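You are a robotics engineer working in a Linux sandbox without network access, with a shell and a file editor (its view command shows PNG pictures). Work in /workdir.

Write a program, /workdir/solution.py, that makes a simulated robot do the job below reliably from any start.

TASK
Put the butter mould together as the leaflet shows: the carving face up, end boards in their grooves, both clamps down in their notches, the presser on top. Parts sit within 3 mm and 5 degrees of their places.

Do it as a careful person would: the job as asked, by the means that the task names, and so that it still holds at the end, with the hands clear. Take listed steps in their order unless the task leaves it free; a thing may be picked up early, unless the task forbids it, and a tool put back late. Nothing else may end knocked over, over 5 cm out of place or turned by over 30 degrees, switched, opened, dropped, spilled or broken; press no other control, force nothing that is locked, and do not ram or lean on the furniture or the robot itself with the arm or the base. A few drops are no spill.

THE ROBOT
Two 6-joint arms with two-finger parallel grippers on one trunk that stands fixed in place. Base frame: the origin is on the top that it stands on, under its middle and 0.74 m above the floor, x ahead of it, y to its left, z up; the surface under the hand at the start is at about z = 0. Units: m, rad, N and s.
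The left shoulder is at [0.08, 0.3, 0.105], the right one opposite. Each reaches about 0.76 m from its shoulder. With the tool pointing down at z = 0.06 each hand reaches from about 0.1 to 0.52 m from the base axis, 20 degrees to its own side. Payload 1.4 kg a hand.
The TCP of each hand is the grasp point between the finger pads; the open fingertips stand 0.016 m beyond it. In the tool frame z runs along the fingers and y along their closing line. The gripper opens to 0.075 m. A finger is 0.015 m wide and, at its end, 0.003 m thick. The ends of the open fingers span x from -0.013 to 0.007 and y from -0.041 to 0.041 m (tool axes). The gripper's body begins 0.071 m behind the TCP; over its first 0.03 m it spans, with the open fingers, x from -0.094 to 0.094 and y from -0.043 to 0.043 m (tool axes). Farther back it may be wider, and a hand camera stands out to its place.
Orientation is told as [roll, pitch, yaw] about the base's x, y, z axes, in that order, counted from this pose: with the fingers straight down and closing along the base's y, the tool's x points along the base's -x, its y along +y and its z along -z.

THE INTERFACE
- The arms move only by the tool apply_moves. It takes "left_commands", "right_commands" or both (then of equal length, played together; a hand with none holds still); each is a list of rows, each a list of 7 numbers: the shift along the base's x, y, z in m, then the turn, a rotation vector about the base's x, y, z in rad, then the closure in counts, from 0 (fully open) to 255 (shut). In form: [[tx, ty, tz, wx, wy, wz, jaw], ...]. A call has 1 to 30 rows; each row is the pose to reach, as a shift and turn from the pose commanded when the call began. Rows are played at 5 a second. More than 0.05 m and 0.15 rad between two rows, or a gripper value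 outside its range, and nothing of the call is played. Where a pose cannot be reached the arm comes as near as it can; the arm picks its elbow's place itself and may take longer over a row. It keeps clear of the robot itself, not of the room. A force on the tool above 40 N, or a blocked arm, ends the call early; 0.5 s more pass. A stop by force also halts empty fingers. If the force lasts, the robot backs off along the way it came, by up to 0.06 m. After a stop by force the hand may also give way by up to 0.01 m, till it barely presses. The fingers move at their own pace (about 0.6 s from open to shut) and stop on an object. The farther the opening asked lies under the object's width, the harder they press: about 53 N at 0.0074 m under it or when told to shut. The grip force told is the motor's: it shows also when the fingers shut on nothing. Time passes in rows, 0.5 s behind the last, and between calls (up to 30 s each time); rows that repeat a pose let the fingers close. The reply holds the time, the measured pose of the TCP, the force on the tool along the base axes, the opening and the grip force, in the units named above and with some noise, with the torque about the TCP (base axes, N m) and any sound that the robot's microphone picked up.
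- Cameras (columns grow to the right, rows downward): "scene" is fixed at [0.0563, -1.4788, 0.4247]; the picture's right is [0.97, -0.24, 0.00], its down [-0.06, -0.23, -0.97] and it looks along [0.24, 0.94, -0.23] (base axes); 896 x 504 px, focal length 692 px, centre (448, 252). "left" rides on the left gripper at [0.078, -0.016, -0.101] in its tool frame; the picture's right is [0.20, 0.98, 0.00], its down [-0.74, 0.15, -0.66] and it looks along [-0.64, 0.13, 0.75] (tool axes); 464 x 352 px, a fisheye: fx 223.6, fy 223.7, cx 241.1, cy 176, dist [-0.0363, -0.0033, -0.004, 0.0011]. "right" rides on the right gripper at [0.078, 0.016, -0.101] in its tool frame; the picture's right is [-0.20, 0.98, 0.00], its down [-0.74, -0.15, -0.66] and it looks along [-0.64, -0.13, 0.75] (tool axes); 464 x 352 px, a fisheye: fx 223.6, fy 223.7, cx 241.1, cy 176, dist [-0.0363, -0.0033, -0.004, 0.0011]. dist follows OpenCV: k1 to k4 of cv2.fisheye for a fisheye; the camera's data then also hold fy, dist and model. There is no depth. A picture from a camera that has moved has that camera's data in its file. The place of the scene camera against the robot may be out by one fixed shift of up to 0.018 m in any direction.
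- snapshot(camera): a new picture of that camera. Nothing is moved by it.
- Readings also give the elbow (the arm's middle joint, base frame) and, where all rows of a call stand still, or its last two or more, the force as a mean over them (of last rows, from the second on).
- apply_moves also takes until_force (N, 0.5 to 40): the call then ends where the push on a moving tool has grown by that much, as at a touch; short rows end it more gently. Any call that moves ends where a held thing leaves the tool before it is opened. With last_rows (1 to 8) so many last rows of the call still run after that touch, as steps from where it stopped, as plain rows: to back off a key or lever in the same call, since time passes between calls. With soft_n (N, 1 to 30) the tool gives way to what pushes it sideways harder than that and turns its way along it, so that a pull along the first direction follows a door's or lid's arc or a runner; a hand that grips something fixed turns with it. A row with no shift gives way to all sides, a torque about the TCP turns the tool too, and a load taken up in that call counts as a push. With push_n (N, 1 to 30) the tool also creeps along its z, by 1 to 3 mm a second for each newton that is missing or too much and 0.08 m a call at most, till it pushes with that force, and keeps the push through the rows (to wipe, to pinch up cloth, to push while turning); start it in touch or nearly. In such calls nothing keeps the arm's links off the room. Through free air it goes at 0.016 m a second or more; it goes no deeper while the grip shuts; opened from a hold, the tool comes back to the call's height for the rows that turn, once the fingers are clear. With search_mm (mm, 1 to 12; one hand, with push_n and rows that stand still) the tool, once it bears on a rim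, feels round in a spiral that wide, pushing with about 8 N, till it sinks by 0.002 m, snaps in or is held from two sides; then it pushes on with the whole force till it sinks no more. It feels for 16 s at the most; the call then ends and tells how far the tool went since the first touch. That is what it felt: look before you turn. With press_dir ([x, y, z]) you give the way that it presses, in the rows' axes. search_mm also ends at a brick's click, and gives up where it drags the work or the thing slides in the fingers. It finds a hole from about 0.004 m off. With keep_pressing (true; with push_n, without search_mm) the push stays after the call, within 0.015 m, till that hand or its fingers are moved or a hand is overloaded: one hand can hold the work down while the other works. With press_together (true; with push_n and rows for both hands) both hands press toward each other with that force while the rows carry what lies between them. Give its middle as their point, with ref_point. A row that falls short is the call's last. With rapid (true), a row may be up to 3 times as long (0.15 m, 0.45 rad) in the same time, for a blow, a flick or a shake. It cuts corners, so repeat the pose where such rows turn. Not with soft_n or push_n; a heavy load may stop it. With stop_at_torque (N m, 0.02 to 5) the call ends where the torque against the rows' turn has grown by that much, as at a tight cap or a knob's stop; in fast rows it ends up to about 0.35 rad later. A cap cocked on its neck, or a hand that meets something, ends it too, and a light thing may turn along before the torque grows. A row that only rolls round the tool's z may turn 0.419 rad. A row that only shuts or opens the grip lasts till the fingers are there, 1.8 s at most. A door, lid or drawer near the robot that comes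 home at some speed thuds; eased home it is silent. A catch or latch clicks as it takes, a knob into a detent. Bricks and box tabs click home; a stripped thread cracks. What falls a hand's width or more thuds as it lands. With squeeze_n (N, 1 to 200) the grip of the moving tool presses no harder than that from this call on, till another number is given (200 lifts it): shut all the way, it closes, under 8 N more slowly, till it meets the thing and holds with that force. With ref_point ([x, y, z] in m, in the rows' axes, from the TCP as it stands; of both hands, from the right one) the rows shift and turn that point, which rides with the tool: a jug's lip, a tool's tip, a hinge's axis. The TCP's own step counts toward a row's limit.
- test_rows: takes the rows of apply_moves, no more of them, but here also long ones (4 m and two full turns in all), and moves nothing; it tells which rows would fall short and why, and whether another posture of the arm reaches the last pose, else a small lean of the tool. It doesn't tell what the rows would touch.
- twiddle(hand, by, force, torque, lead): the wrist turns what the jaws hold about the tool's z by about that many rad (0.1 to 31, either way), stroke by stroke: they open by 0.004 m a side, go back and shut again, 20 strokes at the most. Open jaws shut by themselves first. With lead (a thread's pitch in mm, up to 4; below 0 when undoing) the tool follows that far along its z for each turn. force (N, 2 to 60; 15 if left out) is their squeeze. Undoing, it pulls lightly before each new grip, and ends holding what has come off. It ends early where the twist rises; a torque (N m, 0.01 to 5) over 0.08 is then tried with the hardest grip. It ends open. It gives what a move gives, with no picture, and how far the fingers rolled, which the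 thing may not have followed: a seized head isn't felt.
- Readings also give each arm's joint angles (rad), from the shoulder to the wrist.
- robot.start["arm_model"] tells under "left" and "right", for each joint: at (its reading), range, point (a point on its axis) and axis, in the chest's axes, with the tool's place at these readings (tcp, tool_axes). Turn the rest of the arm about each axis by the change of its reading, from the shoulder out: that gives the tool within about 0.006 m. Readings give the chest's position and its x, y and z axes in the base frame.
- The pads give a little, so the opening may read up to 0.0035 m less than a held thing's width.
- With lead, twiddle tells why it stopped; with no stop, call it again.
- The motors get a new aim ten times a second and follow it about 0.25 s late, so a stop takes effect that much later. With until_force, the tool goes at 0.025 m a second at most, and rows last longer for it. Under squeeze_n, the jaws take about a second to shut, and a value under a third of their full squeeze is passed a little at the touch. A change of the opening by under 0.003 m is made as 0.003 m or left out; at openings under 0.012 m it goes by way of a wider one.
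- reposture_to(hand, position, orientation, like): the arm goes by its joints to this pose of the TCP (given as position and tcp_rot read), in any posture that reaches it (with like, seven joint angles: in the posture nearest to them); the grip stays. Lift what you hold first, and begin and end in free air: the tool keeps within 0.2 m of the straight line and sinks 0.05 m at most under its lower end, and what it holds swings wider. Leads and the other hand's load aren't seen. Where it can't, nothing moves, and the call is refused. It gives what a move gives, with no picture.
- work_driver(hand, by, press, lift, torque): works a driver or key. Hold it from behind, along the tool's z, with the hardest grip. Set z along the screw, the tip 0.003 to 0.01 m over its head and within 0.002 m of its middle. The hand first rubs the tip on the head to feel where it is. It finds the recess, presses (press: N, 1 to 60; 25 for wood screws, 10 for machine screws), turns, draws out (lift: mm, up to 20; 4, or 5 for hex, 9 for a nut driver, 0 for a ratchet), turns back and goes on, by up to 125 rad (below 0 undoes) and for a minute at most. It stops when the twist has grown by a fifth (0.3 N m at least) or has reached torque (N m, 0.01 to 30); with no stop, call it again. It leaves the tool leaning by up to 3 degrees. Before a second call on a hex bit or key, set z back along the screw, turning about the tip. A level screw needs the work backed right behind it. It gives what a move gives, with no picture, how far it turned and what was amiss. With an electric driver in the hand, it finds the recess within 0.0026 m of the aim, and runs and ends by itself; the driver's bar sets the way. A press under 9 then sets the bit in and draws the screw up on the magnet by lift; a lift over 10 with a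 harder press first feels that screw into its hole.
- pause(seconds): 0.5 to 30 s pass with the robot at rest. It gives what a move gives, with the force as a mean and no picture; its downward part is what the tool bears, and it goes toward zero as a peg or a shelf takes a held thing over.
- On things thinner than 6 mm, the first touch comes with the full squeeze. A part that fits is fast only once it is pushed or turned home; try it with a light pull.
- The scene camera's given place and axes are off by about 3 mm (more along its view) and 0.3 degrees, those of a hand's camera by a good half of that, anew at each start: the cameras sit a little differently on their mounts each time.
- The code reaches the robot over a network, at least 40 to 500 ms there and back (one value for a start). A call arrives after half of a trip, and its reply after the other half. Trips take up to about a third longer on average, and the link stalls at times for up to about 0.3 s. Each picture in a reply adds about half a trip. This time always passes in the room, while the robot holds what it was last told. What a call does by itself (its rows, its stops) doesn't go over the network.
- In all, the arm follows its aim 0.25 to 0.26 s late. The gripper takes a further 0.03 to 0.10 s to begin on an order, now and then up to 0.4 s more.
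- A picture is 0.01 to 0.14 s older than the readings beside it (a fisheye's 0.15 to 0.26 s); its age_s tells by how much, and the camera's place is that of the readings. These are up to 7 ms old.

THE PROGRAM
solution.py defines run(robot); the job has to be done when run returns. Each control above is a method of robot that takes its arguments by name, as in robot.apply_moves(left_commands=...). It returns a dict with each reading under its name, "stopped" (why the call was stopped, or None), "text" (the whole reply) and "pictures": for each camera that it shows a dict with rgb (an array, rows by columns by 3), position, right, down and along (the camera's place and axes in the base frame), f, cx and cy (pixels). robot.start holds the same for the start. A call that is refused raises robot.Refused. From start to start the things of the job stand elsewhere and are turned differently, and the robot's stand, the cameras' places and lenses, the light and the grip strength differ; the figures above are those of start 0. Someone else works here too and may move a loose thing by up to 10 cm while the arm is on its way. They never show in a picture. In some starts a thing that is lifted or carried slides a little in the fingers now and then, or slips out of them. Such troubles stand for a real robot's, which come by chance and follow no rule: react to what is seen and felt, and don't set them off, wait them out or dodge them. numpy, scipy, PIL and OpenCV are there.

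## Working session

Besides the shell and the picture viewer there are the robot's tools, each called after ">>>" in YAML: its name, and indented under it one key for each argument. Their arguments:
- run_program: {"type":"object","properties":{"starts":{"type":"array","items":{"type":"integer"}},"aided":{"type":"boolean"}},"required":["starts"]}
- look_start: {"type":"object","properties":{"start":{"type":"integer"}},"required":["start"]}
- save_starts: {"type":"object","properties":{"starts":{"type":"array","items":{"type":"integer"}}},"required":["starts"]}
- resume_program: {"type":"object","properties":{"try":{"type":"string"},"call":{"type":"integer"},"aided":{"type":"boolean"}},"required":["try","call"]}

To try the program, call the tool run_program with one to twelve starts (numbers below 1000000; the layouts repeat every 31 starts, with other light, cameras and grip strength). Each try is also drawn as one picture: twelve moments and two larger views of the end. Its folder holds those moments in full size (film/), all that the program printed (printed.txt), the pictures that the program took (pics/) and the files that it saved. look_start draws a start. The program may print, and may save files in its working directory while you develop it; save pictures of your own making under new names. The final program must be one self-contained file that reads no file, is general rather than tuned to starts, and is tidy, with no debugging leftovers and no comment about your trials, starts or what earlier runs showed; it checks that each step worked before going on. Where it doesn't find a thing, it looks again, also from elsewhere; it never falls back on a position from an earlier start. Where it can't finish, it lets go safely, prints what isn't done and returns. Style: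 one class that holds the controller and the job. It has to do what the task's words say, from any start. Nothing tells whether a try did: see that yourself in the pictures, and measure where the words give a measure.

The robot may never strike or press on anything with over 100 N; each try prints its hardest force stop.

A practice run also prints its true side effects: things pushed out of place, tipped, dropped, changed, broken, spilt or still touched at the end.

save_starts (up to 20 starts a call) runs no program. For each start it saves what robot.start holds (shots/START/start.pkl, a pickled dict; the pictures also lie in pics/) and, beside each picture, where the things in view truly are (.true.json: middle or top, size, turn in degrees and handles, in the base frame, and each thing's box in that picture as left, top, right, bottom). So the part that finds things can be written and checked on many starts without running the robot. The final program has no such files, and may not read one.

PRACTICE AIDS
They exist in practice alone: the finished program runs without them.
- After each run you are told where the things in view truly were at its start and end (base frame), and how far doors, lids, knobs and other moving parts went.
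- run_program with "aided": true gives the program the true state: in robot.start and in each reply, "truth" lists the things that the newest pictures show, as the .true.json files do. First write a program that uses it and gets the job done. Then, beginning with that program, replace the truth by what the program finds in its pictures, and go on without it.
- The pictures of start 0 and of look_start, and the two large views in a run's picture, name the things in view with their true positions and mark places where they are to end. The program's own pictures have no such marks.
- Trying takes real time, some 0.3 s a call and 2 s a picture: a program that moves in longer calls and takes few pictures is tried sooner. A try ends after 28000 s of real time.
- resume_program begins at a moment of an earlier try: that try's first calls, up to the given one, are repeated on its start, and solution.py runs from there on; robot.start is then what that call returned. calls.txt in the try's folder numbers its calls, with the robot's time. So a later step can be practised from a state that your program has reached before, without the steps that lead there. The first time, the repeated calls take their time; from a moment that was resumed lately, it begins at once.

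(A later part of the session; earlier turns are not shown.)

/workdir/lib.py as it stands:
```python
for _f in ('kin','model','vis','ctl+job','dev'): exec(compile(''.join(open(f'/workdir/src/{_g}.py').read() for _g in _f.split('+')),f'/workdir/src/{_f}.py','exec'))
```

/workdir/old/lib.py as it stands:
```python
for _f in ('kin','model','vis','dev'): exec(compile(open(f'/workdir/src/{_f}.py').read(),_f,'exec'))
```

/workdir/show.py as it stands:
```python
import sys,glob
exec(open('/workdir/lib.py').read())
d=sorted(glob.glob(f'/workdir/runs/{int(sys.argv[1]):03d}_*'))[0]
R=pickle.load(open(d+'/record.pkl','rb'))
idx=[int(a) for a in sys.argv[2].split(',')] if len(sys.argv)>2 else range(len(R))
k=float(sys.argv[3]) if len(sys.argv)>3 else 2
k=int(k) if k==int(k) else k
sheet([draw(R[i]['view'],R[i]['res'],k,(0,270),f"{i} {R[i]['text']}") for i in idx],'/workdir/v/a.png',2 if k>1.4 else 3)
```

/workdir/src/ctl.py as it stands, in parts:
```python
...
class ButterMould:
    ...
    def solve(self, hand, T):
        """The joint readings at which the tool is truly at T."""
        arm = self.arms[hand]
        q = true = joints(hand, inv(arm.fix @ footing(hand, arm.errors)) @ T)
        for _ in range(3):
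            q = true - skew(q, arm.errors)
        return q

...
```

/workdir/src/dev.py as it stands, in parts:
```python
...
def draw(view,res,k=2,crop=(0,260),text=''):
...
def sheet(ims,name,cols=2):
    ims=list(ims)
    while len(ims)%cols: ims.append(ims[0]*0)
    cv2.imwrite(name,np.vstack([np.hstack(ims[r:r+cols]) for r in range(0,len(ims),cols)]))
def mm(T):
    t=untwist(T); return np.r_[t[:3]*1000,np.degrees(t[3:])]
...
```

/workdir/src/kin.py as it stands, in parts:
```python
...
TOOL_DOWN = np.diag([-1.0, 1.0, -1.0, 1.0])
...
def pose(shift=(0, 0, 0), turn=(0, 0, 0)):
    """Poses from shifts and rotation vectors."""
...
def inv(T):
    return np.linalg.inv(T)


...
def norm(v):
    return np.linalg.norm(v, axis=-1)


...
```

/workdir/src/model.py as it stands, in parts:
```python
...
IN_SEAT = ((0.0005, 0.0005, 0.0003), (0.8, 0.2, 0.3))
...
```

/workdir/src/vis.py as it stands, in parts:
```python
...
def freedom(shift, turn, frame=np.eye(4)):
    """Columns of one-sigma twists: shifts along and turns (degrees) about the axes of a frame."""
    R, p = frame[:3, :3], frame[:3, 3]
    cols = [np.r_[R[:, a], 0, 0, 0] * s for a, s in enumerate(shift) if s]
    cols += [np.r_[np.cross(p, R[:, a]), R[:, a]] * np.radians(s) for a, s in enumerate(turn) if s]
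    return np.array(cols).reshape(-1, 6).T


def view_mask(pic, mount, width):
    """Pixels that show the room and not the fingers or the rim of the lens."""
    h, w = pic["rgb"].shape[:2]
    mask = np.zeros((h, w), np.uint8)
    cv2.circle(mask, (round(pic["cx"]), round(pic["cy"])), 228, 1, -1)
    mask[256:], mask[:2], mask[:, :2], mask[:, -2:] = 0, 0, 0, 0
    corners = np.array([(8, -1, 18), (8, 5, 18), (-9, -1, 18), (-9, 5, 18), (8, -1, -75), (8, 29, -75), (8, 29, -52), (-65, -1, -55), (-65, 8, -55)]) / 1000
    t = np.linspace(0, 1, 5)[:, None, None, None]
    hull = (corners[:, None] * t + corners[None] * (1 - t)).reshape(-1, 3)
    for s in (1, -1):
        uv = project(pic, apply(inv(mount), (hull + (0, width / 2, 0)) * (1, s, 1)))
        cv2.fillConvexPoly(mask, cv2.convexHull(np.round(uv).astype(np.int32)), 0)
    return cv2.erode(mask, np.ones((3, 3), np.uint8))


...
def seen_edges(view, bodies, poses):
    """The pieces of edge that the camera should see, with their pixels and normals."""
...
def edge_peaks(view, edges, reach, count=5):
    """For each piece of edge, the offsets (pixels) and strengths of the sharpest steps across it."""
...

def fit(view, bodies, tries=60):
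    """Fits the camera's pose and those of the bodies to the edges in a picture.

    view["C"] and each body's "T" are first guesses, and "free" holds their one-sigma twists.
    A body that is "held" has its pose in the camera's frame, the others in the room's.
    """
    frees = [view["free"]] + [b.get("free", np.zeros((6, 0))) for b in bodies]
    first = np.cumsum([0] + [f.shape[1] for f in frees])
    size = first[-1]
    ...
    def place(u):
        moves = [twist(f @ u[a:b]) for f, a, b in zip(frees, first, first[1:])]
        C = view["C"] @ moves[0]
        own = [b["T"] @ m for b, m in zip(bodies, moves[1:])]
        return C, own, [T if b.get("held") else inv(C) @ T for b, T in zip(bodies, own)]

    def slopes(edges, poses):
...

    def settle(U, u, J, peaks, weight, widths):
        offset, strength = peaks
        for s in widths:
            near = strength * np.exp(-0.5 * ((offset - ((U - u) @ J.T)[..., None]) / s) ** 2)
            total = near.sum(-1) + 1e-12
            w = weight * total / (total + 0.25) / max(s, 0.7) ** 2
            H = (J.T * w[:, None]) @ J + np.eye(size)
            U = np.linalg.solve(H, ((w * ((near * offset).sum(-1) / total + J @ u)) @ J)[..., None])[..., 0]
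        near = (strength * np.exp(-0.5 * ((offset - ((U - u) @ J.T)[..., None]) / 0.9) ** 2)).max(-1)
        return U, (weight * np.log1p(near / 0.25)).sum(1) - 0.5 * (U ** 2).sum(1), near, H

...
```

>>> run_program:
  starts: [1,2,3]
  aided: true

```text
start 1: the program ran to its end; ended at 157 s after 68 calls; force stops 0; side effects: bm side0 is still touched; picture: runs/008_start1/film.png
truly, at the start (base frame, m): butter mould base middle [0.32, -0.152, 0.014], turned 64.0 degrees; grooved mould side middle [0.302, 0.223, 0.042], turned 79.0 degrees; mould end board middle [0.46, 0.251, 0.037], turned -101.0 degrees; mould clamp middle [0.28, -0.369, 0.034], turned -90.0 degrees; grooved mould side middle [0.371, 0.209, 0.042], turned 79.0 degrees; mould end board middle [0.438, 0.137, 0.037], turned -101.0 degrees; mould clamp middle [0.28, -0.501, 0.034], turned -90.0 degrees; carved print plate middle [0.341, -0.356, 0.016], turned 95.0 degrees; butter presser middle [0.382, -0.511, 0.038], turned -179.0 degrees; mould side board middle [0.395, 0.205, 0.009], turned -101.0 degrees; mould presser board middle [0.38, -0.435, 0.008], turned -90.0 degrees; butter mould leaflet middle [0.627, -0.51, 0.133], turned -90.0 degrees; small blue t-shirt middle [0.325, -0.695, 0.035], its own corners (two of the hem, then the upper outer ends) [[0.258, -0.695, 0.002], [0.313, -0.692, 0.002], [0.359, -0.79, 0.001], [0.271, -0.618, 0.001]], the middle of its top edge [0.43, -0.707, 0.004], 21% lying open
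truly, at the end (base frame, m): butter mould base middle [0.221, -0.001, 0.014], turned -30.0 degrees; grooved mould side middle [0.204, -0.03, 0.046], turned -30.0 degrees; mould end board middle [0.46, 0.251, 0.037], turned -101.0 degrees; mould clamp middle [0.28, -0.369, 0.034], turned -90.0 degrees; grooved mould side middle [0.371, 0.209, 0.042], turned 79.0 degrees; mould end board middle [0.438, 0.137, 0.037], turned -101.0 degrees; mould clamp middle [0.28, -0.501, 0.034], turned -90.0 degrees; carved print plate middle [0.22, 0.0, 0.03], turned -30.0 degrees; butter presser middle [0.382, -0.511, 0.038], turned -179.0 degrees; mould presser board middle [0.38, -0.435, 0.008], turned -90.0 degrees; mould side board middle [0.395, 0.205, 0.009], turned -101.0 degrees; small blue t-shirt middle [0.325, -0.695, 0.035], its own corners (two of the hem, then the upper outer ends) [[0.258, -0.695, 0.002], [0.313, -0.692, 0.002], [0.359, -0.79, 0.001], [0.271, -0.618, 0.001]], the middle of its top edge [0.43, -0.707, 0.004], 21% lying open; butter mould leaflet middle [0.627, -0.51, 0.133], turned -90.0 degrees
e 1099, in run
    s.assemble()
    ~~~~~~~~~~^^
  File "solution.py", line 1009, in assemble
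    self.put(way.hand, way.seat)
    ~~~~~~~~^^^^^^^^^^^^^^^^^^^^
  File "solution.py", line 989, in put
    raise RuntimeError(f"the {thing.kind} does not go home")
RuntimeError: the side does not go home

start 2: the program ran to its end; ended at 69 s after 34 calls; force stops 0; side effects: none; picture: runs/008_start2/film.png
truly, at the start (base frame, m): butter mould base middle [0.271, -0.089, 0.014], turned -21.0 degrees; grooved mould side middle [0.273, 0.238, 0.042], turned 116.0 degrees; mould end board middle [0.383, 0.355, 0.037], turned -64.0 degrees; mould clamp middle [0.23, -0.369, 0.034], turned -90.0 degrees; grooved mould side middle [0.336, 0.268, 0.042], turned 116.0 degrees; mould end board middle [0.433, 0.25, 0.037], turned -64.0 degrees; mould clamp middle [0.23, -0.501, 0.034], turned -90.0 degrees; carved print plate middle [0.305, -0.435, 0.016], turned -90.0 degrees; butter presser middle [0.408, -0.435, 0.038], turned -90.0 degrees; mould side board middle [0.358, 0.279, 0.009], turned -64.0 degrees; mould presser board middle [0.33, -0.435, 0.008], turned -90.0 degrees; small blue t-shirt middle [0.275, -0.695, 0.035], its own corners (two of the hem, then the upper outer ends) [[0.208, -0.695, 0.002], [0.263, -0.692, 0.002], [0.309, -0.79, 0.001], [0.221, -0.618, 0.001]], the middle of its top edge [0.38, -0.707, 0.004], 21% lying open; butter mould leaflet middle [0.577, -0.51, 0.133], turned -90.0 degrees
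truly, at the end (base frame, m): butter mould base middle [0.211, -0.01, 0.014], turned 0.0 degrees; grooved mould side middle [0.273, 0.238, 0.042], turned 116.0 degrees; mould end board middle [0.383, 0.355, 0.037], turned -64.0 degrees; mould clamp middle [0.23, -0.369, 0.034], turned -90.0 degrees; grooved mould side middle [0.336, 0.268, 0.042], turned 116.0 degrees; mould end board middle [0.433, 0.25, 0.037], turned -64.0 degrees; mould clamp middle [0.23, -0.501, 0.034], turned -90.0 degrees; carved print plate middle [0.334, -0.361, 0.016], turned -87.0 degrees; butter presser middle [0.408, -0.435, 0.038], turned -90.0 degrees; mould presser board middle [0.33, -0.435, 0.008], turned -90.0 degrees; mould side board middle [0.358, 0.279, 0.009], turned -64.0 degrees; butter mould leaflet middle [0.577, -0.51, 0.133], turned -90.0 degrees; small blue t-shirt middle [0.275, -0.695, 0.035], its own corners (two of the hem, then the upper outer ends) [[0.208, -0.695, 0.002], [0.263, -0.692, 0.002], [0.309, -0.79, 0.001], [0.221, -0.618, 0.001]], the middle of its top edge [0.38, -0.707, 0.004], 21% lying open
^^^^^^^^^^^^^^^^^^^^^^^^^^^^^^^^^^^^^^^^
  File "solution.py", line 572, in play
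    raise RuntimeError(f"the {hand} arm was stopped: {reply['stopped']}")
RuntimeError: the right arm was stopped: stopped in row 6 (right hand): the held thing left the tool; the commanded pose is now the measured one

start 3: the program ran to its end; ended at 37 s after 17 calls; force stops 0; side effects: none; picture: runs/008_start3/film.png
truly, at the start (base frame, m): butter mould base middle [0.304, -0.128, 0.014], turned -131.0 degrees; grooved mould side middle [0.254, 0.242, 0.042], turned 95.0 degrees; mould end board middle [0.399, 0.313, 0.037], turned -85.0 degrees; mould clamp middle [0.23, -0.419, 0.034], turned -90.0 degrees; grooved mould side middle [0.324, 0.248, 0.042], turned 95.0 degrees; mould end board middle [0.409, 0.197, 0.037], turned -85.0 degrees; mould clamp middle [0.23, -0.551, 0.034], turned -90.0 degrees; carved print plate middle [0.306, -0.534, 0.016], turned 110.0 degrees; butter presser middle [0.394, -0.336, 0.036], turned 7.0 degrees; mould side board middle [0.349, 0.25, 0.009], turned -85.0 degrees; mould presser board middle [0.33, -0.485, 0.008], turned -90.0 degrees; butter mould leaflet middle [0.577, -0.56, 0.133], turned -90.0 degrees
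truly, at the end (base frame, m): butter mould base middle [0.253, -0.153, 0.014], turned -131.0 degrees; grooved mould side middle [0.254, 0.242, 0.042], turned 95.0 degrees; mould end board middle [0.399, 0.313, 0.037], turned -85.0 degrees; grooved mould side middle [0.324, 0.248, 0.042], turned 95.0 degrees; mould end board middle [0.409, 0.197, 0.037], turned -85.0 degrees; butter presser middle [0.394, -0.336, 0.036], turned 7.0 degrees; mould side board middle [0.349, 0.25, 0.009], turned -85.0 degrees; mould presser board middle [0.33, -0.485, 0.008], turned -90.0 degrees
.come)
    ~~~~~~~~~^^^^^^^^^^^^^^^^^^^^^^^^^^^^^^^^^^^^^^
  File "solution.py", line 868, in take
    self.look(hand, thing)
    ~~~~~~~~~^^^^^^^^^^^^^
  File "solution.py", line 860, in look
    raise RuntimeError(f"the {thing.kind} is not where it was")
RuntimeError: the base is not where it was
```

```bash
cd /workdir && cat runs/008_*/log.txt | cut -c1-220
```

```text
  look 0 pic 2 call 7 left rack:1.00/47 side:0.98/44 end:0.96/19 side:0.95/62 end:1.00/21 u 1.4 d [-5.03 -6.65  8.34 -1.46  3.04 -0.52]
  look 1 pic 3 call 12 right tray:0.95/38 clamp:1.00/20 clamp:0.99/9 plate:0.87/38 presser:0.88/17 u 0.4 d [-1.88 -1.39  1.24 -0.31 -0.59 -0.74]
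  look 2 pic 3 call 12 right base:1.00/31 u 0.2 d [-1.55  1.05 -1.09  0.09  0.03 -0.26]
  look 3 pic 4 call 14 right base:0.98/79 u 1.3 d [ 2.9  -0.02  4.67 -1.39  0.06 -0.48]
  look 4 pic 4 call 14 right tray:1.00/12 clamp:1.00/3 u 0.8 d [-0.93 -2.56 -0.74 -0.61  0.2  -0.01]
base to [ 0.21  0.    0.    0.    0.   -0.52] with right worth 0.25 @ 14
  look 5 pic 5 call 18 right base:0.94/124 u 1.4 d [ 3.32 -0.    2.14 -0.45 -0.08 -0.16]
  at grip @ 19 [-0.43 -0.94 -1.12  0.08 -0.24 -0.03] w 0.0659 F [0.3, 0.8, 0.8] bias [0. 0. 0. 0. 0. 0.] grip 0.1
  gripped @ 20 [-0.54 -0.84 -1.12  0.13 -0.24 -0.09] w 0.0554 F [1.5, 1.3, 0.3] bias [0. 0. 0. 0. 0. 0.] grip 52.3
  slid @ 21 [ 6.6  -1.41 -1.65 -0.59 -1.12  0.17] w 0.0554 F [0.2, -1.7, -0.8] bias [0. 0. 0. 0. 0. 0.] grip 51.5
  look 6 pic 6 call 24 right base:0.98/122 u 0.8 d [-0.27 -1.47 -0.26 -0.09 -0.01  0.39]
== plate right worth 0.25 grip [0.   0.   0.02 0.   0.   0.  ] @ 24
  look 7 pic 7 call 28 right tray:0.87/16 clamp:0.99/26 plate:1.00/43 presser:0.76/4 u 1.1 d [-1.53  1.19 -0.4   0.02  0.33  0.11]
  at grip @ 29 [ 0.58 -1.3   1.21  0.01  0.08 -0.18] w 0.069 F [3.0, 0.2, -0.2] bias [0. 0. 0. 0. 0. 0.] grip 0.0
  gripped @ 30 [ 0.25 -0.84  1.25 -0.1   0.07 -0.04] w 0.0542 F [1.8, 0.1, -1.1] bias [0. 0. 0. 0. 0. 0.] grip 51.8
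  look 8 pic 8 call 34 right base:0.98/66 plate:0.94/29 u 0.7 d [ 0.13  0.75  0.19 -0.03 -0.04  0.07]
  look 9 pic 9 call 38 right base:0.99/75 plate:1.00/27 u 0.6 d [-0.37  0.08  0.29 -0.09  0.02  0.1 ]
  hover 1.1 @ 38 [-0.76  0.1  11.45  0.06 -0.29 -0.29] w 0.0542 F [2.3, 2.2, 0.6] bias [-0.18 -0.22 -0.25  0.22  0.2  -0.19] grip 51.6
  sunk to 0.001 @ 39 [ 0.37 -0.74  1.27  0.07 -0.05  0.08] w 0.0542 F [-0.3, 0.3, -0.7] bias [-0.18 -0.22 -0.25  0.22  0.2  -0.19] grip 52.4
  sunk to -0.004 @ 40 [ 0.76 -0.34 -0.27  0.18 -0.06  0.2 ] w 0.0542 F [0.1, -1.0, 1.5] bias [-0.18 -0.22 -0.25  0.22  0.2  -0.19] grip 52.1
  look 10 pic 10 call 43 right base:0.99/110 plate:0.98/44 u 0.6 d [-0.25 -0.4  -0.65 -0.02  0.14  0.09]
seated plate [ 0.07  0.02 -0.06 -0.18  0.02  0.17] @ 43
== side left worth 0.25 grip [0.   0.   0.05 0.   0.   0.  ] @ 43
  look 11 pic 11 call 47 left rack:1.00/20 side:0.94/55 end:0.91/31 side:1.00/50 end:1.00/16 u 1.2 d [-0.69  2.18 -1.85 -1.   -0.7  -0.11]
  at grip @ 48 [-0.12 -0.39 -0.48  0.13  0.02  0.08] w 0.0359 F [0.7, 0.4, 0.2] bias [0. 0. 0. 0. 0. 0.] grip 0.0
  gripped @ 49 [-0.13 -0.89 -0.41  0.24  0.02  0.08] w 0.0125 F [0.0, -0.3, 1.0] bias [0. 0. 0. 0. 0. 0.] grip 51.7
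  look 12 pic 12 call 53 left base:0.98/76 plate:0.98/7 side:0.86/29 u 1.5 d [-3.18  1.07 10.31  0.17  0.25  1.8 ]
  look 13 pic 13 call 58 left base:0.98/70 plate:0.68/9 side:0.84/32 u 1.0 d [-0.93 -0.79 -0.53  0.1   0.17  0.28]
  hover 7.3 @ 58 [ 1.33 -1.94 18.36 -1.29 -0.38  0.02] w 0.0125 F [0.8, -2.5, 7.3] bias [-0.13  0.94  0.77 -0.35  0.69  0.15] grip 52.0
  sunk to 0.003 @ 59 [ 0.69 -2.94 17.14 -1.31 -0.91 -0.14] w 0.0125 F [1.8, 0.6, 11.3] bias [-0.13  0.94  0.77 -0.35  0.69  0.15] grip 52.2
  look 14 pic 14 call 63 left base:1.00/71 plate:0.78/13 side:0.84/24 u 0.6 d [-2.08  0.11  0.33  0.07  0.16  0.13]
  hover 6.7 @ 63 [ 0.2   0.31  5.41  0.06 -0.6  -0.01] w 0.0125 F [-0.1, -0.3, 3.2] bias [-0.05  1.18  0.67 -0.21  0.9   0.07] grip 52.3
  sunk to 0.003 @ 64 [ 0.48  0.13  5.28 -0.05 -0.34 -0.08] w 0.0125 F [4.3, -6.9, 8.7] bias [-0.05  1.18  0.67 -0.21  0.9   0.07] grip 51.8
  sunk to -0.004 @ 65 [ 0.39 -0.39  4.89 -0.41 -0.64 -0.16] w 0.0125 F [1.4, -3.8, 9.3] bias [-0.05  1.18  0.67 -0.21  0.9   0.07] grip 52.3
  sunk to -0.004 @ 66 [ 0.66 -0.07  4.42 -0.41 -0.51 -0.08] w 0.0125 F [0.1, -0.9, 8.7] bias [-0.05  1.18  0.67 -0.21  0.9   0.07] grip 52.1
  sunk to -0.004 @ 67 [ 0.29 -0.76  4.74 -0.47 -0.8  -0.28] w 0.0125 F [-2.8, 3.7, 5.9] bias [-0.05  1.18  0.67 -0.21  0.9   0.07] grip 52.0
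  sunk to -0.004 @ 68 [ 0.23 -1.11  4.8  -0.32 -0.62 -0.31] w 0.0125 F [1.5, -1.0, 10.9] bias [-0.05  1.18  0.67 -0.21  0.9   0.07] grip 51.8
Traceback (most recent call last):
  File "solution.py", line 1099, in run
    s.assemble()
    ~~~~~~~~~~^^
  File "solution.py", line 1009, in assemble
    self.put(way.hand, way.seat)
    ~~~~~~~~^^^^^^^^^^^^^^^^^^^^
  File "solution.py", line 989, in put
    raise RuntimeError(f"the {thing.kind} does not go home")
RuntimeError: the side does not go home

calls 68 pics 14 t 157.3 cpu 5
left foot [ 1.06 -0.78  3.71 -0.33 -0.71 -0.07] off [-0.36 -0.13 -0.06  1.29  1.87 -1.28] sag [ 3.98  5.7   4.8  -0.  ] mount [ 0.16  1.09  0.31 -0.06  0.04 -0.  ]
right foot [-1.06  0.78  0.28 -0.13 -1.12  0.17] off [ 0.87  0.16  0.16  0.21 -1.28 -0.92] sag [ 2.69  2.22  4.7  -1.34] mount [ 0.47  1.56  0.36 -0.26  0.03 -0.02]
  look 0 pic 1 call 5 left rack:1.00/13 end:0.95/9 side:0.90/6 u 2.0 d [15.09  1.54  1.48  0.5  -2.06  4.82]
  look 1 pic 2 call 7 left rack:1.00/47 side:1.00/30 end:0.94/20 side:1.00/29 end:0.99/17 u 2.2 d [-14.92 -15.32  -2.23  -0.76  -1.66  -0.67]
  look 2 pic 2 call 7 left  
  look 3 pic 3 call 11 right tray:0.97/40 clamp:1.00/21 clamp:1.00/11 plate:0.96/24 presser:0.96/35 u 1.0 d [  0.36 -10.26  -0.17   1.48  -2.79  -1.36]
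  look 4 pic 4 call 14 right base:1.00/153 u 1.3 d [ 2.23  5.89  3.79  0.43  0.6  -2.46]
  look 5 pic 4 call 14 right tray:0.82/8 clamp:1.00/9 u 1.3 d [-0.87 10.99  2.01 -0.44  0.13 -0.1 ]
base to [0.19 0.   0.   0.   0.   0.  ] with left worth 0.25 @ 14
  look 6 pic 5 call 18 left base:0.98/122 u 1.1 d [ -3.83 -12.03  -4.18   0.42  -0.38   0.4 ]
  look 7 pic 6 call 20 left base:0.98/126 u 2.1 d [-0.73 -0.62 -1.02  0.25 -0.37 -0.04]
  at grip @ 21 [-0.34  0.18 -0.91  0.13 -0.04  0.04] w 0.0659 F [-1.8, 1.8, -0.9] bias [0. 0. 0. 0. 0. 0.] grip 0.0
  gripped @ 22 [-0.47  0.38 -0.89  0.02 -0.12  0.04] w 0.0551 F [1.7, -2.6, 1.4] bias [0. 0. 0. 0. 0. 0.] grip 50.7
  slid @ 23 [10.08 -7.17  3.1  -1.32 -2.25  0.01] w 0.0551 F [0.2, -1.9, 3.4] bias [0. 0. 0. 0. 0. 0.] grip 51.1
  look 8 pic 7 call 26 left base:0.99/125 u 1.7 d [ 0.38 -2.6   1.59  0.27  0.57 -0.19]
== plate right worth 0.25 grip [0.   0.   0.02 0.   0.   0.  ] @ 26
  look 9 pic 8 call 30 right tray:1.00/7 clamp:0.96/45 clamp:1.00/7 plate:1.00/43 presser:1.00/28 u 1.6 d [ 2.66 -0.86 -0.75  0.29  0.2  -0.06]
  at grip @ 31 [ 1.24 -0.25  0.89  0.23  0.36 -0.12] w 0.0688 F [-2.5, 1.4, -0.5] bias [0. 0. 0. 0. 0. 0.] grip 0.0
  gripped @ 32 [ 0.95  0.15  0.89  0.13  0.3  -0.12] w 0.0544 F [0.2, 0.7, -0.4] bias [0. 0. 0. 0. 0. 0.] grip 51.3
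   STOP 34 t: 69.5 | left_position: [0.2548, 0.4317, 0.2195] | left_tcp_rot: [-0.002, -0.646, 0.606] | left_force: [0.5, -0.2, 0.1] | left_wrist_torque: [-0.03, 0.02, 0.01] | left_width: 0.0651 | left_grip_force: 0.0 | l
Traceback (most recent call last):
  File "solution.py", line 1099, in run
    s.assemble()
    ~~~~~~~~~~^^
  File "solution.py", line 1009, in assemble
    self.put(way.hand, way.seat)
    ~~~~~~~~^^^^^^^^^^^^^^^^^^^^
  File "solution.py", line 970, in put
    self.travel(hand, self.solve(hand, at(part.entry + 0.02 + 4 * aside, aside)))
    ~~~~~~~~~~~^^^^^^^^^^^^^^^^^^^^^^^^^^^^^^^^^^^^^^^^^^^^^^^^^^^^^^^^^^^^^^^^^^
  File "solution.py", line 677, in travel
    return self.play(hand, [nodes[i], nodes[j], goal, goal])
           ~~~~~~~~~^^^^^^^^^^^^^^^^^^^^^^^^^^^^^^^^^^^^^^^^
  File "solution.py", line 572, in play
    raise RuntimeError(f"the {hand} arm was stopped: {reply['stopped']}")
RuntimeError: the right arm was stopped: stopped in row 6 (right hand): the held thing left the tool; the commanded pose is now the measured one

calls 34 pics 8 t 69.5 cpu 3
left foot [-1.5  -0.34  1.43  0.43 -0.72 -0.12] off [-0.61 -0.26  1.33  0.21 -0.69  5.44] sag [ 0.95 -1.91  0.29 -0.73] mount [-0.48  0.09 -0.33 -0.05 -0.07  0.07]
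right foot [ 1.5   0.34  3.11  0.07 -1.04 -0.02] off [-0.12  1.02  0.41  2.21 -0.6  -1.34] sag [ 1.    1.21  0.01 -5.47] mount [-0.05  0.89 -1.47 -0.03 -0.05 -0.06]
  look 0 pic 1 call 5 left rack:1.00/15 side:0.76/6 end:1.00/4 side:1.00/6 u 0.9 d [-4.68  2.35 -1.21  1.21  1.93 -0.56]
  look 1 pic 2 call 7 left rack:1.00/47 side:1.00/30 end:1.00/15 side:0.94/33 end:1.00/15 u 1.0 d [-1.69  6.03  4.71  0.03  0.4  -0.63]
  look 2 pic 3 call 11 right tray:0.98/37 clamp:1.00/7 clamp:0.98/17 plate:1.00/24 presser:0.87/20 u 1.3 d [-5.65  8.25 -5.17  2.87  0.66 -2.76]
  look 3 pic 3 call 11 right base:0.90/44 u 1.1 d [-4.85  2.18 -1.38  0.76  0.12 -3.17]
  look 4 pic 4 call 13 right base:0.95/88 u 2.3 d [16.83  8.78  9.3  -0.34 -0.36  0.18]
base to [0.19 0.   0.   0.   0.   3.14] with right worth 0.25 @ 13
  look 5 pic 5 call 17 right base:0.38/126 u 2.6 d [ 1.12  6.13 -8.1  -1.66 -1.24 -0.9 ]
Traceback (most recent call last):
  File "solution.py", line 1098, in run
    s.bring_base()
    ~~~~~~~~~~~~^^
  File "solution.py", line 931, in bring_base
    self.take(hand, base, grip, PARTS["base"].come)
    ~~~~~~~~~^^^^^^^^^^^^^^^^^^^^^^^^^^^^^^^^^^^^^^
  File "solution.py", line 868, in take
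    self.look(hand, thing)
    ~~~~~~~~~^^^^^^^^^^^^^
  File "solution.py", line 860, in look
    raise RuntimeError(f"the {thing.kind} is not where it was")
RuntimeError: the base is not where it was

calls 17 pics 5 t 36.1 cpu 2
left foot [ 0.    0.    0.88 -0.36 -0.59  0.  ] off [ 0.   -0.74  0.37  0.84 -0.64 -1.07] sag [-0.16  1.06  0.22  0.33] mount [ 0.08  0.13  0.    0.01  0.01 -0.02]
right foot [ 0.   -0.    2.18 -0.45 -1.27  0.  ] off [ 0.    0.75  0.14  0.13  2.21 -3.61] sag [2.25 0.69 0.98 0.22] mount [ 0.02  0.89  0.07 -0.03 -0.03 -0.08]
```

```bash
cd /workdir && sed -i "s/{int(sys.argv\[1\]):03d}_\*/{int(sys.argv[1].split('_')[0]):03d}_start{sys.argv[1].split('_')[1] if '_' in sys.argv[1] else '*'}/" show.py && python3 show.py 8_1 9,10,11,12,13,14 && python3 -c "
exec(open('lib.py').read())
R=pickle.load(open('runs/008_start1/record.pkl','rb'))
for i in (8,9,12,13,14):
    r=R[i]
    for (k,T0,sl,held),T in zip(r['things'],r['res']['T']):
        if held: print(i,k,mm(inv(r['view']['mount']@T0)@TOOL_DOWN),mm(inv(r['view']['mount']@T)@TOOL_DOWN))
"
```

```text
8 plate [-0.25  0.   17.75  0.1   0.07  0.04] [-0.8   0.12 17.28  0.09  0.21  0.09]
9 plate [-0.8   0.09 17.25  0.09  0.2   0.09] [-0.73  0.15 17.17  0.16  0.34  0.13]
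12 side [ 0.13  0.   54.41 -0.24  0.02 -0.08] [ 1.41  0.39 56.93 -1.57  1.48  0.09]
13 side [ 0.82 -0.04 56.77 -1.54  1.52  0.06] [ 0.21 -0.79 58.89 -1.13  1.63  0.  ]
14 side [ 0.26 -0.73 58.96 -1.16  1.61  0.01] [ 0.08 -1.25 61.94 -0.94  2.65  0.18]
```

View /workdir/v/a.png

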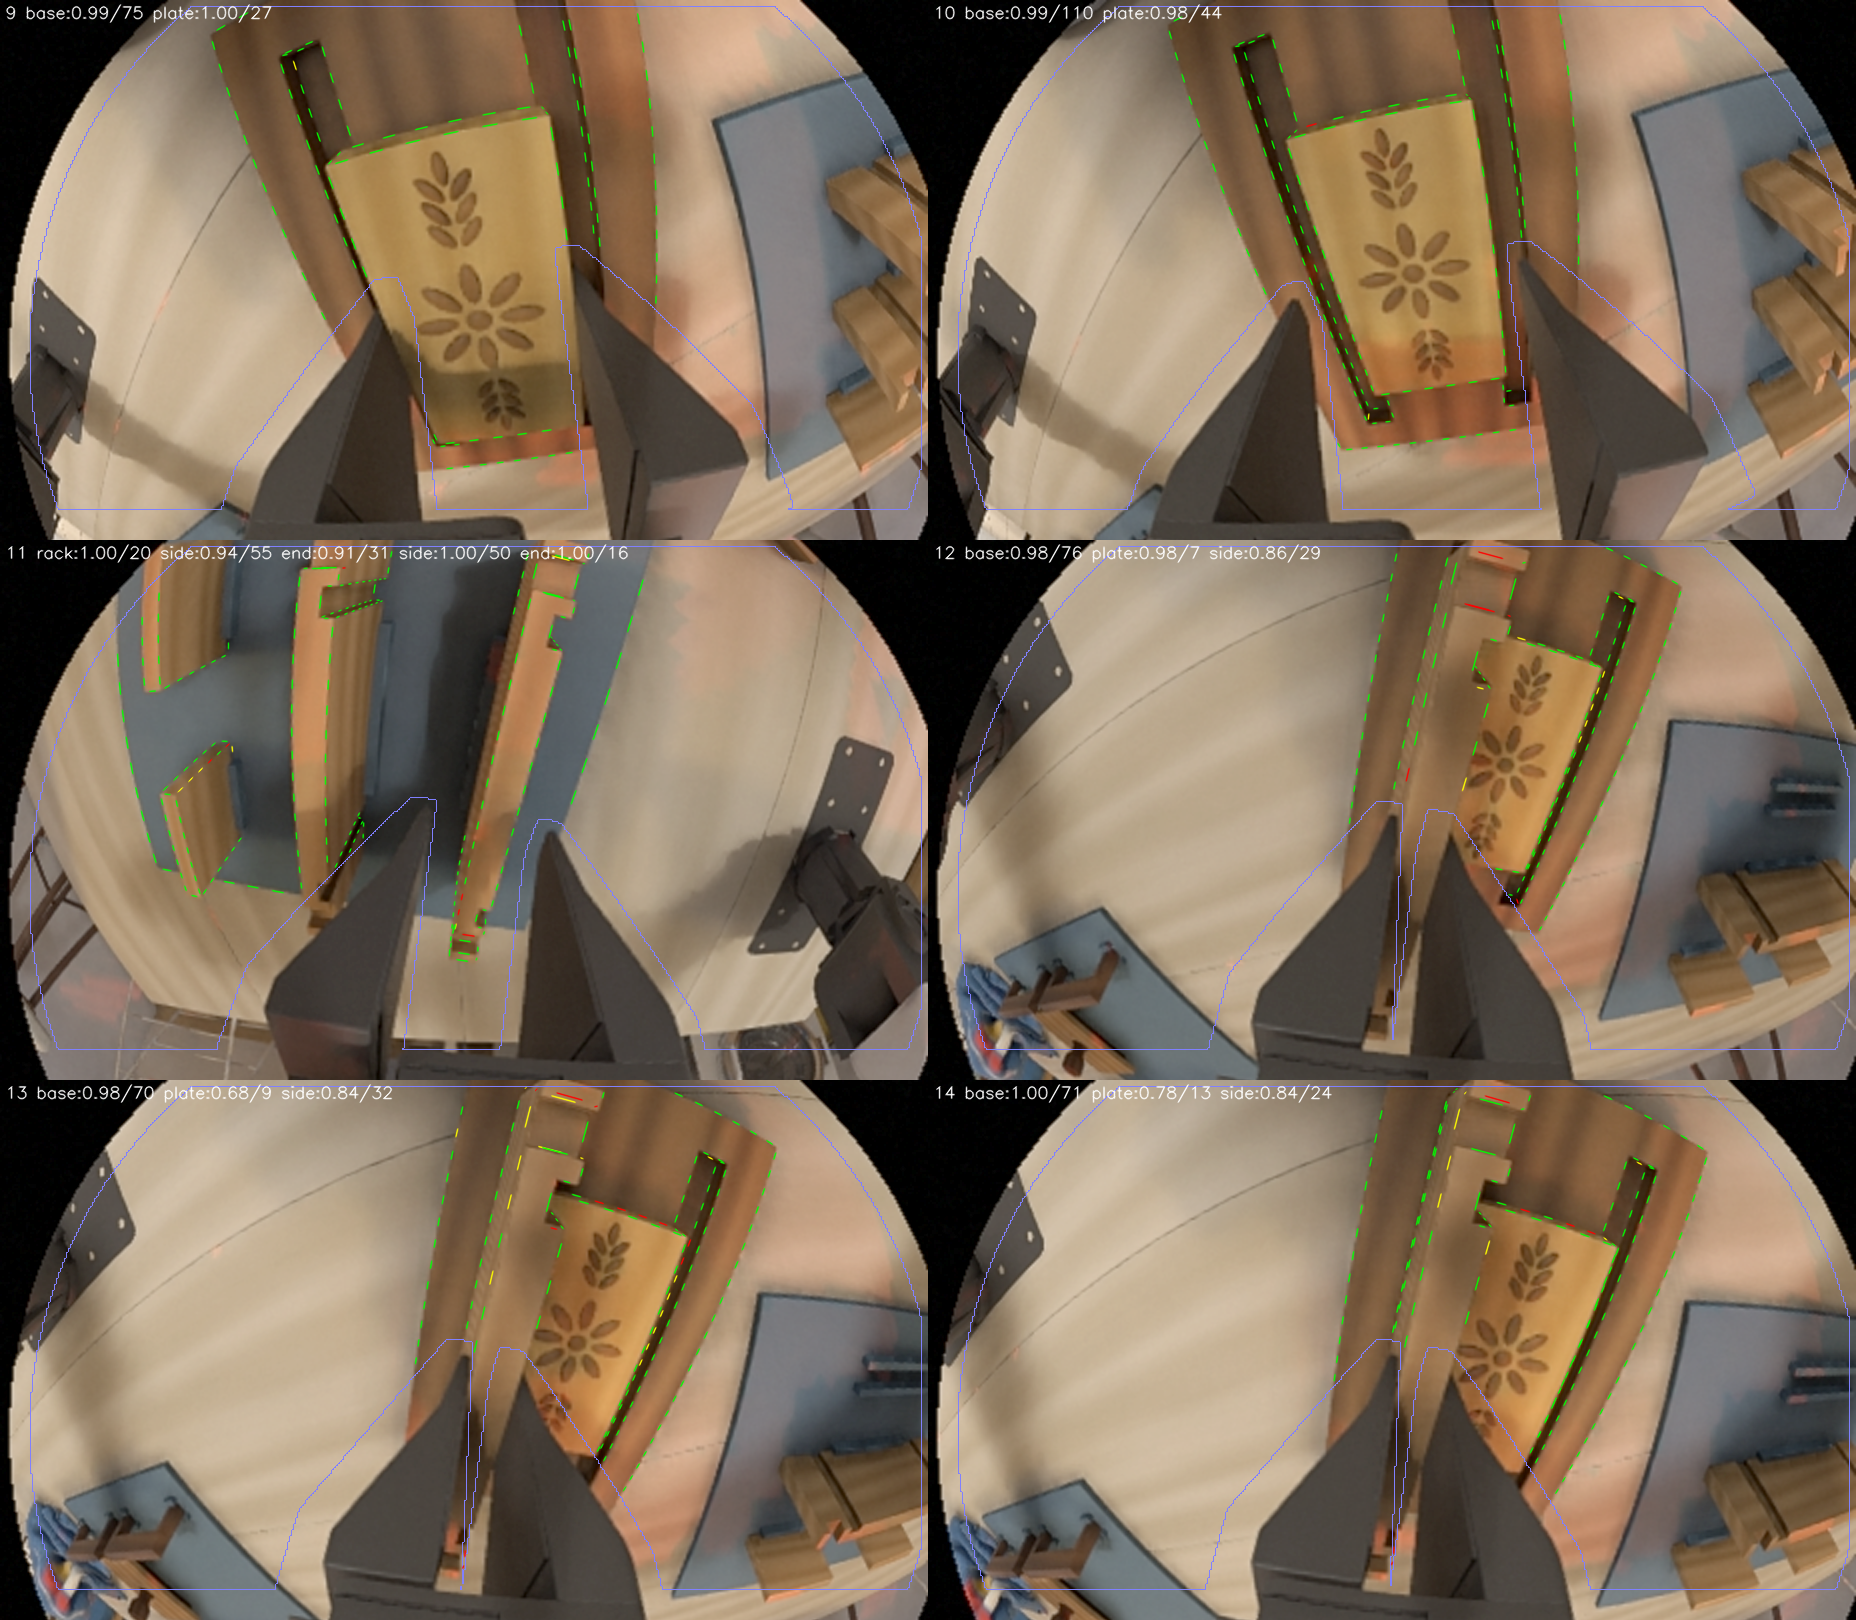

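```bash
cd /workdir && python3 - <<'EOF'
s=open('src/vis.py').read()
a=s.index('    def settle(U'); 
s=s[:a]+'''    def descend(u, reach, scatter, widths):
        """Fits from u and from starts scattered about it; returns all fits, their scores and what they rest on."""
        poses = place(u)[2]
        edges = seen_edges(view, bodies, poses)
        if len(edges["P"]) < 5:
            return None
        J = slopes(edges, poses)
        spread = np.percentile(norm(J), 85)
        if reach is None:
            reach, widths = np.clip(2.5 * spread, 6, 36), np.geomspace(np.clip(spread / 2, 2, 6), 1.2, 7)
        else:
            scatter = min(1.0, scatter / spread)
        offset, strength = edge_peaks(view, edges, round(reach), 6 if reach > 10 else 3)
        U = u + scatter * rng.normal(size=(tries if scatter else 1, size))
        U[0] = u
        for s in widths:
            near = strength * np.exp(-0.5 * ((offset - ((U - u) @ J.T)[..., None]) / s) ** 2)
            total = near.sum(-1) + 1e-12
            w = edges["weight"] * total / (total + 0.25) / max(s, 0.7) ** 2
            H = (J.T * w[:, None]) @ J + np.eye(size)
            U = np.linalg.solve(H, ((w * ((near * offset).sum(-1) / total + J @ u)) @ J)[..., None])[..., 0]
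        near = (strength * np.exp(-0.5 * ((offset - ((U - u) @ J.T)[..., None]) / 0.9) ** 2)).max(-1)
        score = (edges["weight"] * (np.log1p(near / 0.25) - 0.6)).sum(1) - 0.5 * (U ** 2).sum(1)
        order = np.argsort(-score)
        return dict(U=U[order], u=U[order[0]], score=score[order[0]], near=near[order[0]], H=H[order[0]], edges=edges, J=J)

    coarse = descend(np.zeros(size), None, 1.0, None)
    if coarse is None:
        return None
    starts, fits = [], []
    for u in coarse["U"]:
        if len(starts) < rivals and all(np.percentile(np.abs(coarse["J"] @ (u - v)), 90) > 2.5 for v in starts):
            starts.append(u)
            found = descend(u, 10, 4, np.geomspace(2.5, 0.9, 6))
            fits.append(found and descend(found["u"], 4, 0, (1.2, 0.9, 0.7)))
    best = max(filter(None, fits), key=lambda found: found["score"], default=None)
    for _ in range(2):
        best = best and descend(best["u"], 4, 0, (0.7, 0.6, 0.6))
    if best is None:
        return None
    edges = best["edges"]
    cover = np.bincount(edges["owner"], edges["weight"], len(bodies))
    hits = np.bincount(edges["owner"], edges["weight"] * np.minimum(best["near"] / 0.4, 1), len(bodies))
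    C, own, _ = place(best["u"])
    return dict(best, C=C, T=own, cover=cover, match=hits / np.maximum(cover, 1e-6), cov=inv(best["H"]), first=first)
'''
s=s.replace("def fit(view, bodies, tries=60):","def fit(view, bodies, tries=80, rivals=4):")
s=s.replace("corners = np.array([(8, -1, 18), (8, 5, 18), (-9, -1, 18), (-9, 5, 18), (8, -1, -75), (8, 29, -75), (8, 29, -52), (-65, -1, -55), (-65, 8, -55)]) / 1000",
"corners = np.array([(8, 0, 18), (8, 5, 18), (-9, 0, 18), (-9, 5, 18), (8, 0, -75), (8, 29, -75), (8, 29, -52), (-65, 0, -55), (-65, 8, -55)]) / 1000")
open('src/vis.py','w').write(s)
EOF
cat >> src/dev.py <<'EOF'
def reload_view(r):
    v=dict(r['view']); v['image']=v['pic']['rgb'].astype(np.float32); v['mask']=view_mask(v['pic'],v['mount'],v['width']); return v
EOF
cat > t1.py <<'EOF'
exec(open('lib.py').read())
R=pickle.load(open('runs/008_start1/record.pkl','rb'))
ims=[]
T0=[T for k,T,sl,h in R[12]['things'] if h][0]
for i in (12,13,14):
    r=R[i];v=reload_view(r)
    B=[dict(kind=k,T=T0 if h else T,held=h,hides=not(h or k in('base','plate'))) for k,T,sl,h in r['things']]
    for b in B:
        if b['held']: b['free']=freedom((.004,.0007,.01),(.4,5,.4),pose((0,0,.05)))
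        if b['kind']=='plate': b['free']=freedom(*IN_SEAT)
    t=time.time();res=fit(v,B,200,6)
    c=res['cov'][-6:,-6:];F=B[-1]['free']
    print(i,mm(inv(v['mount']@res['T'][-1])@TOOL_DOWN),res['match'][-1],np.sqrt(np.diag(F@c@F.T))*np.r_[[1000]*3,[57]*3],time.time()-t)
    ib=[b['kind'] for b in B].index('base'); print('   rel base',mm(inv(res['T'][ib])@res['C']@res['T'][-1]))
    ims.append(draw(v,res,4,(0,260))[:,600:1300])
sheet(ims,'v/a.png',3)
EOF
python3 t1.py; cat calib.py
```

```text
12 [ 0.59 -1.32 65.7  -0.42  2.03  0.07] 0.9085652306692641 [0.86 0.21 0.86 0.19 0.71 0.16] 0.37714552879333496
   rel base [  8.85 -38.18  41.83   0.98  -1.88  -0.74]
13 [-0.08 -1.61 65.1  -0.49  0.66  0.08] 0.9541692700440224 [0.87 0.21 0.83 0.18 0.7  0.16] 0.2754836082458496
   rel base [  0.56 -36.49  22.14  -1.93   0.58  -0.07]
14 [-0.02 -1.61 65.17 -0.11  1.41  0.09] 0.9395245909494833 [0.83 0.47 0.83 0.38 0.68 0.17] 0.3561286926269531
   rel base [ -1.03 -34.89  11.97  -0.51   0.66   0.12]
import sys
from lib import *
import lib
def calibrate(data,G,iters=4,prior={}):
    keys=list(G); G0=dict(G)
    known='base_l base_w side_l side_t side_h end_l end_t end_h cl_l cl_t cl_h pl_l pl_w pl_h pr_l pr_w tr_l tr_w tr_h'.split()
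    sig=np.array([prior.get(k,0.3 if k in known else 3) for k in keys])
    for it in range(iters):
        S=shapes(G); lib.SHAPES.update(S)
        D={}
        for k in keys:
            for e in (1e-3,-1e-3):
                S2=shapes({**G,k:G[k]+e})
                if all(S2[n]['mid'].shape==S[n]['mid'].shape for n in S): break
            D[k]={n:(S2[n]['mid']-S[n]['mid'])/e for n in S}
        H=np.diag(1/sig**2); g=-np.array([G[k]-G0[k] for k in keys])/sig**2; tot=0; rs=[]
        for view,B in data:
            r=fit(view,B,tries=20)
            view['C']=r['C']
            E=r['edges']; off,st=r['peaks']; s=1.5 if it<2 else 0.7
            e=off-r['shift'][:,None]; near=st*np.exp(-.5*(e/s)**2); t=near.sum(1)+1e-12
            w=E['weight']*t/(t+.25)/.49*np.minimum(1,(0.2/np.linalg.norm(E['P'],axis=1))**4); res=(near*e).sum(1)/t
            gr=np.stack([((project(view['pic'],E['P']+d)-E['uv'][:,2])*E['normal']).sum(1) for d in np.eye(3)*1e-5],1)/1e-5
            JG=np.zeros((len(w),len(keys)))
            for i,b in enumerate(B):
                m=E['owner']==i; T=r['T'][i] if b.get('held') else inv(r['C'])@r['T'][i]
                for j,k in enumerate(keys): JG[m,j]=((D[k][b['kind']][E['index'][m]]@T[:3,:3].T)*gr[m]).sum(1)
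            J=r['J']; A=(J.T*w)@J+np.eye(J.shape[1]); Bm=(J.T*w)@JG
            H+=(JG.T*w)@JG-Bm.T@np.linalg.solve(A,Bm); g+=(JG.T*w)@res-Bm.T@np.linalg.solve(A,(J.T*w)@res-r['u']); tot+=r['score']; rs.append(np.sqrt((w*res**2).sum()/w.sum()))
        d=np.linalg.solve(H,g)
        for k,x in zip(keys,d): G[k]+=x
        print(it,tot,np.mean(rs))
    print(', '.join('%s %.2f(%.2f)'%(k,G[k],s) for k,s in zip(keys,np.sqrt(np.diag(np.linalg.inv(H))))))
    lib.SHAPES.update(shapes(G))
if __name__=='__main__':
    V=pickle.load(open('v/views0.pkl','rb'))
    B=truth_bodies(json.load(open('shots/0/pics/000_scene.true.json'))['things'])
    for b in B: b['free']=freedom([.001,.001,0],[0,0,.5])
    data=[(mkview(v),B) for v in V[:25]]

    calibrate(data,G,5)
    ims=[draw(data[i][0],fit(*data[i]),k=4,crop=(30,170)) for i in (16,7)]
    sheet(ims,'v/a.png',1)
```

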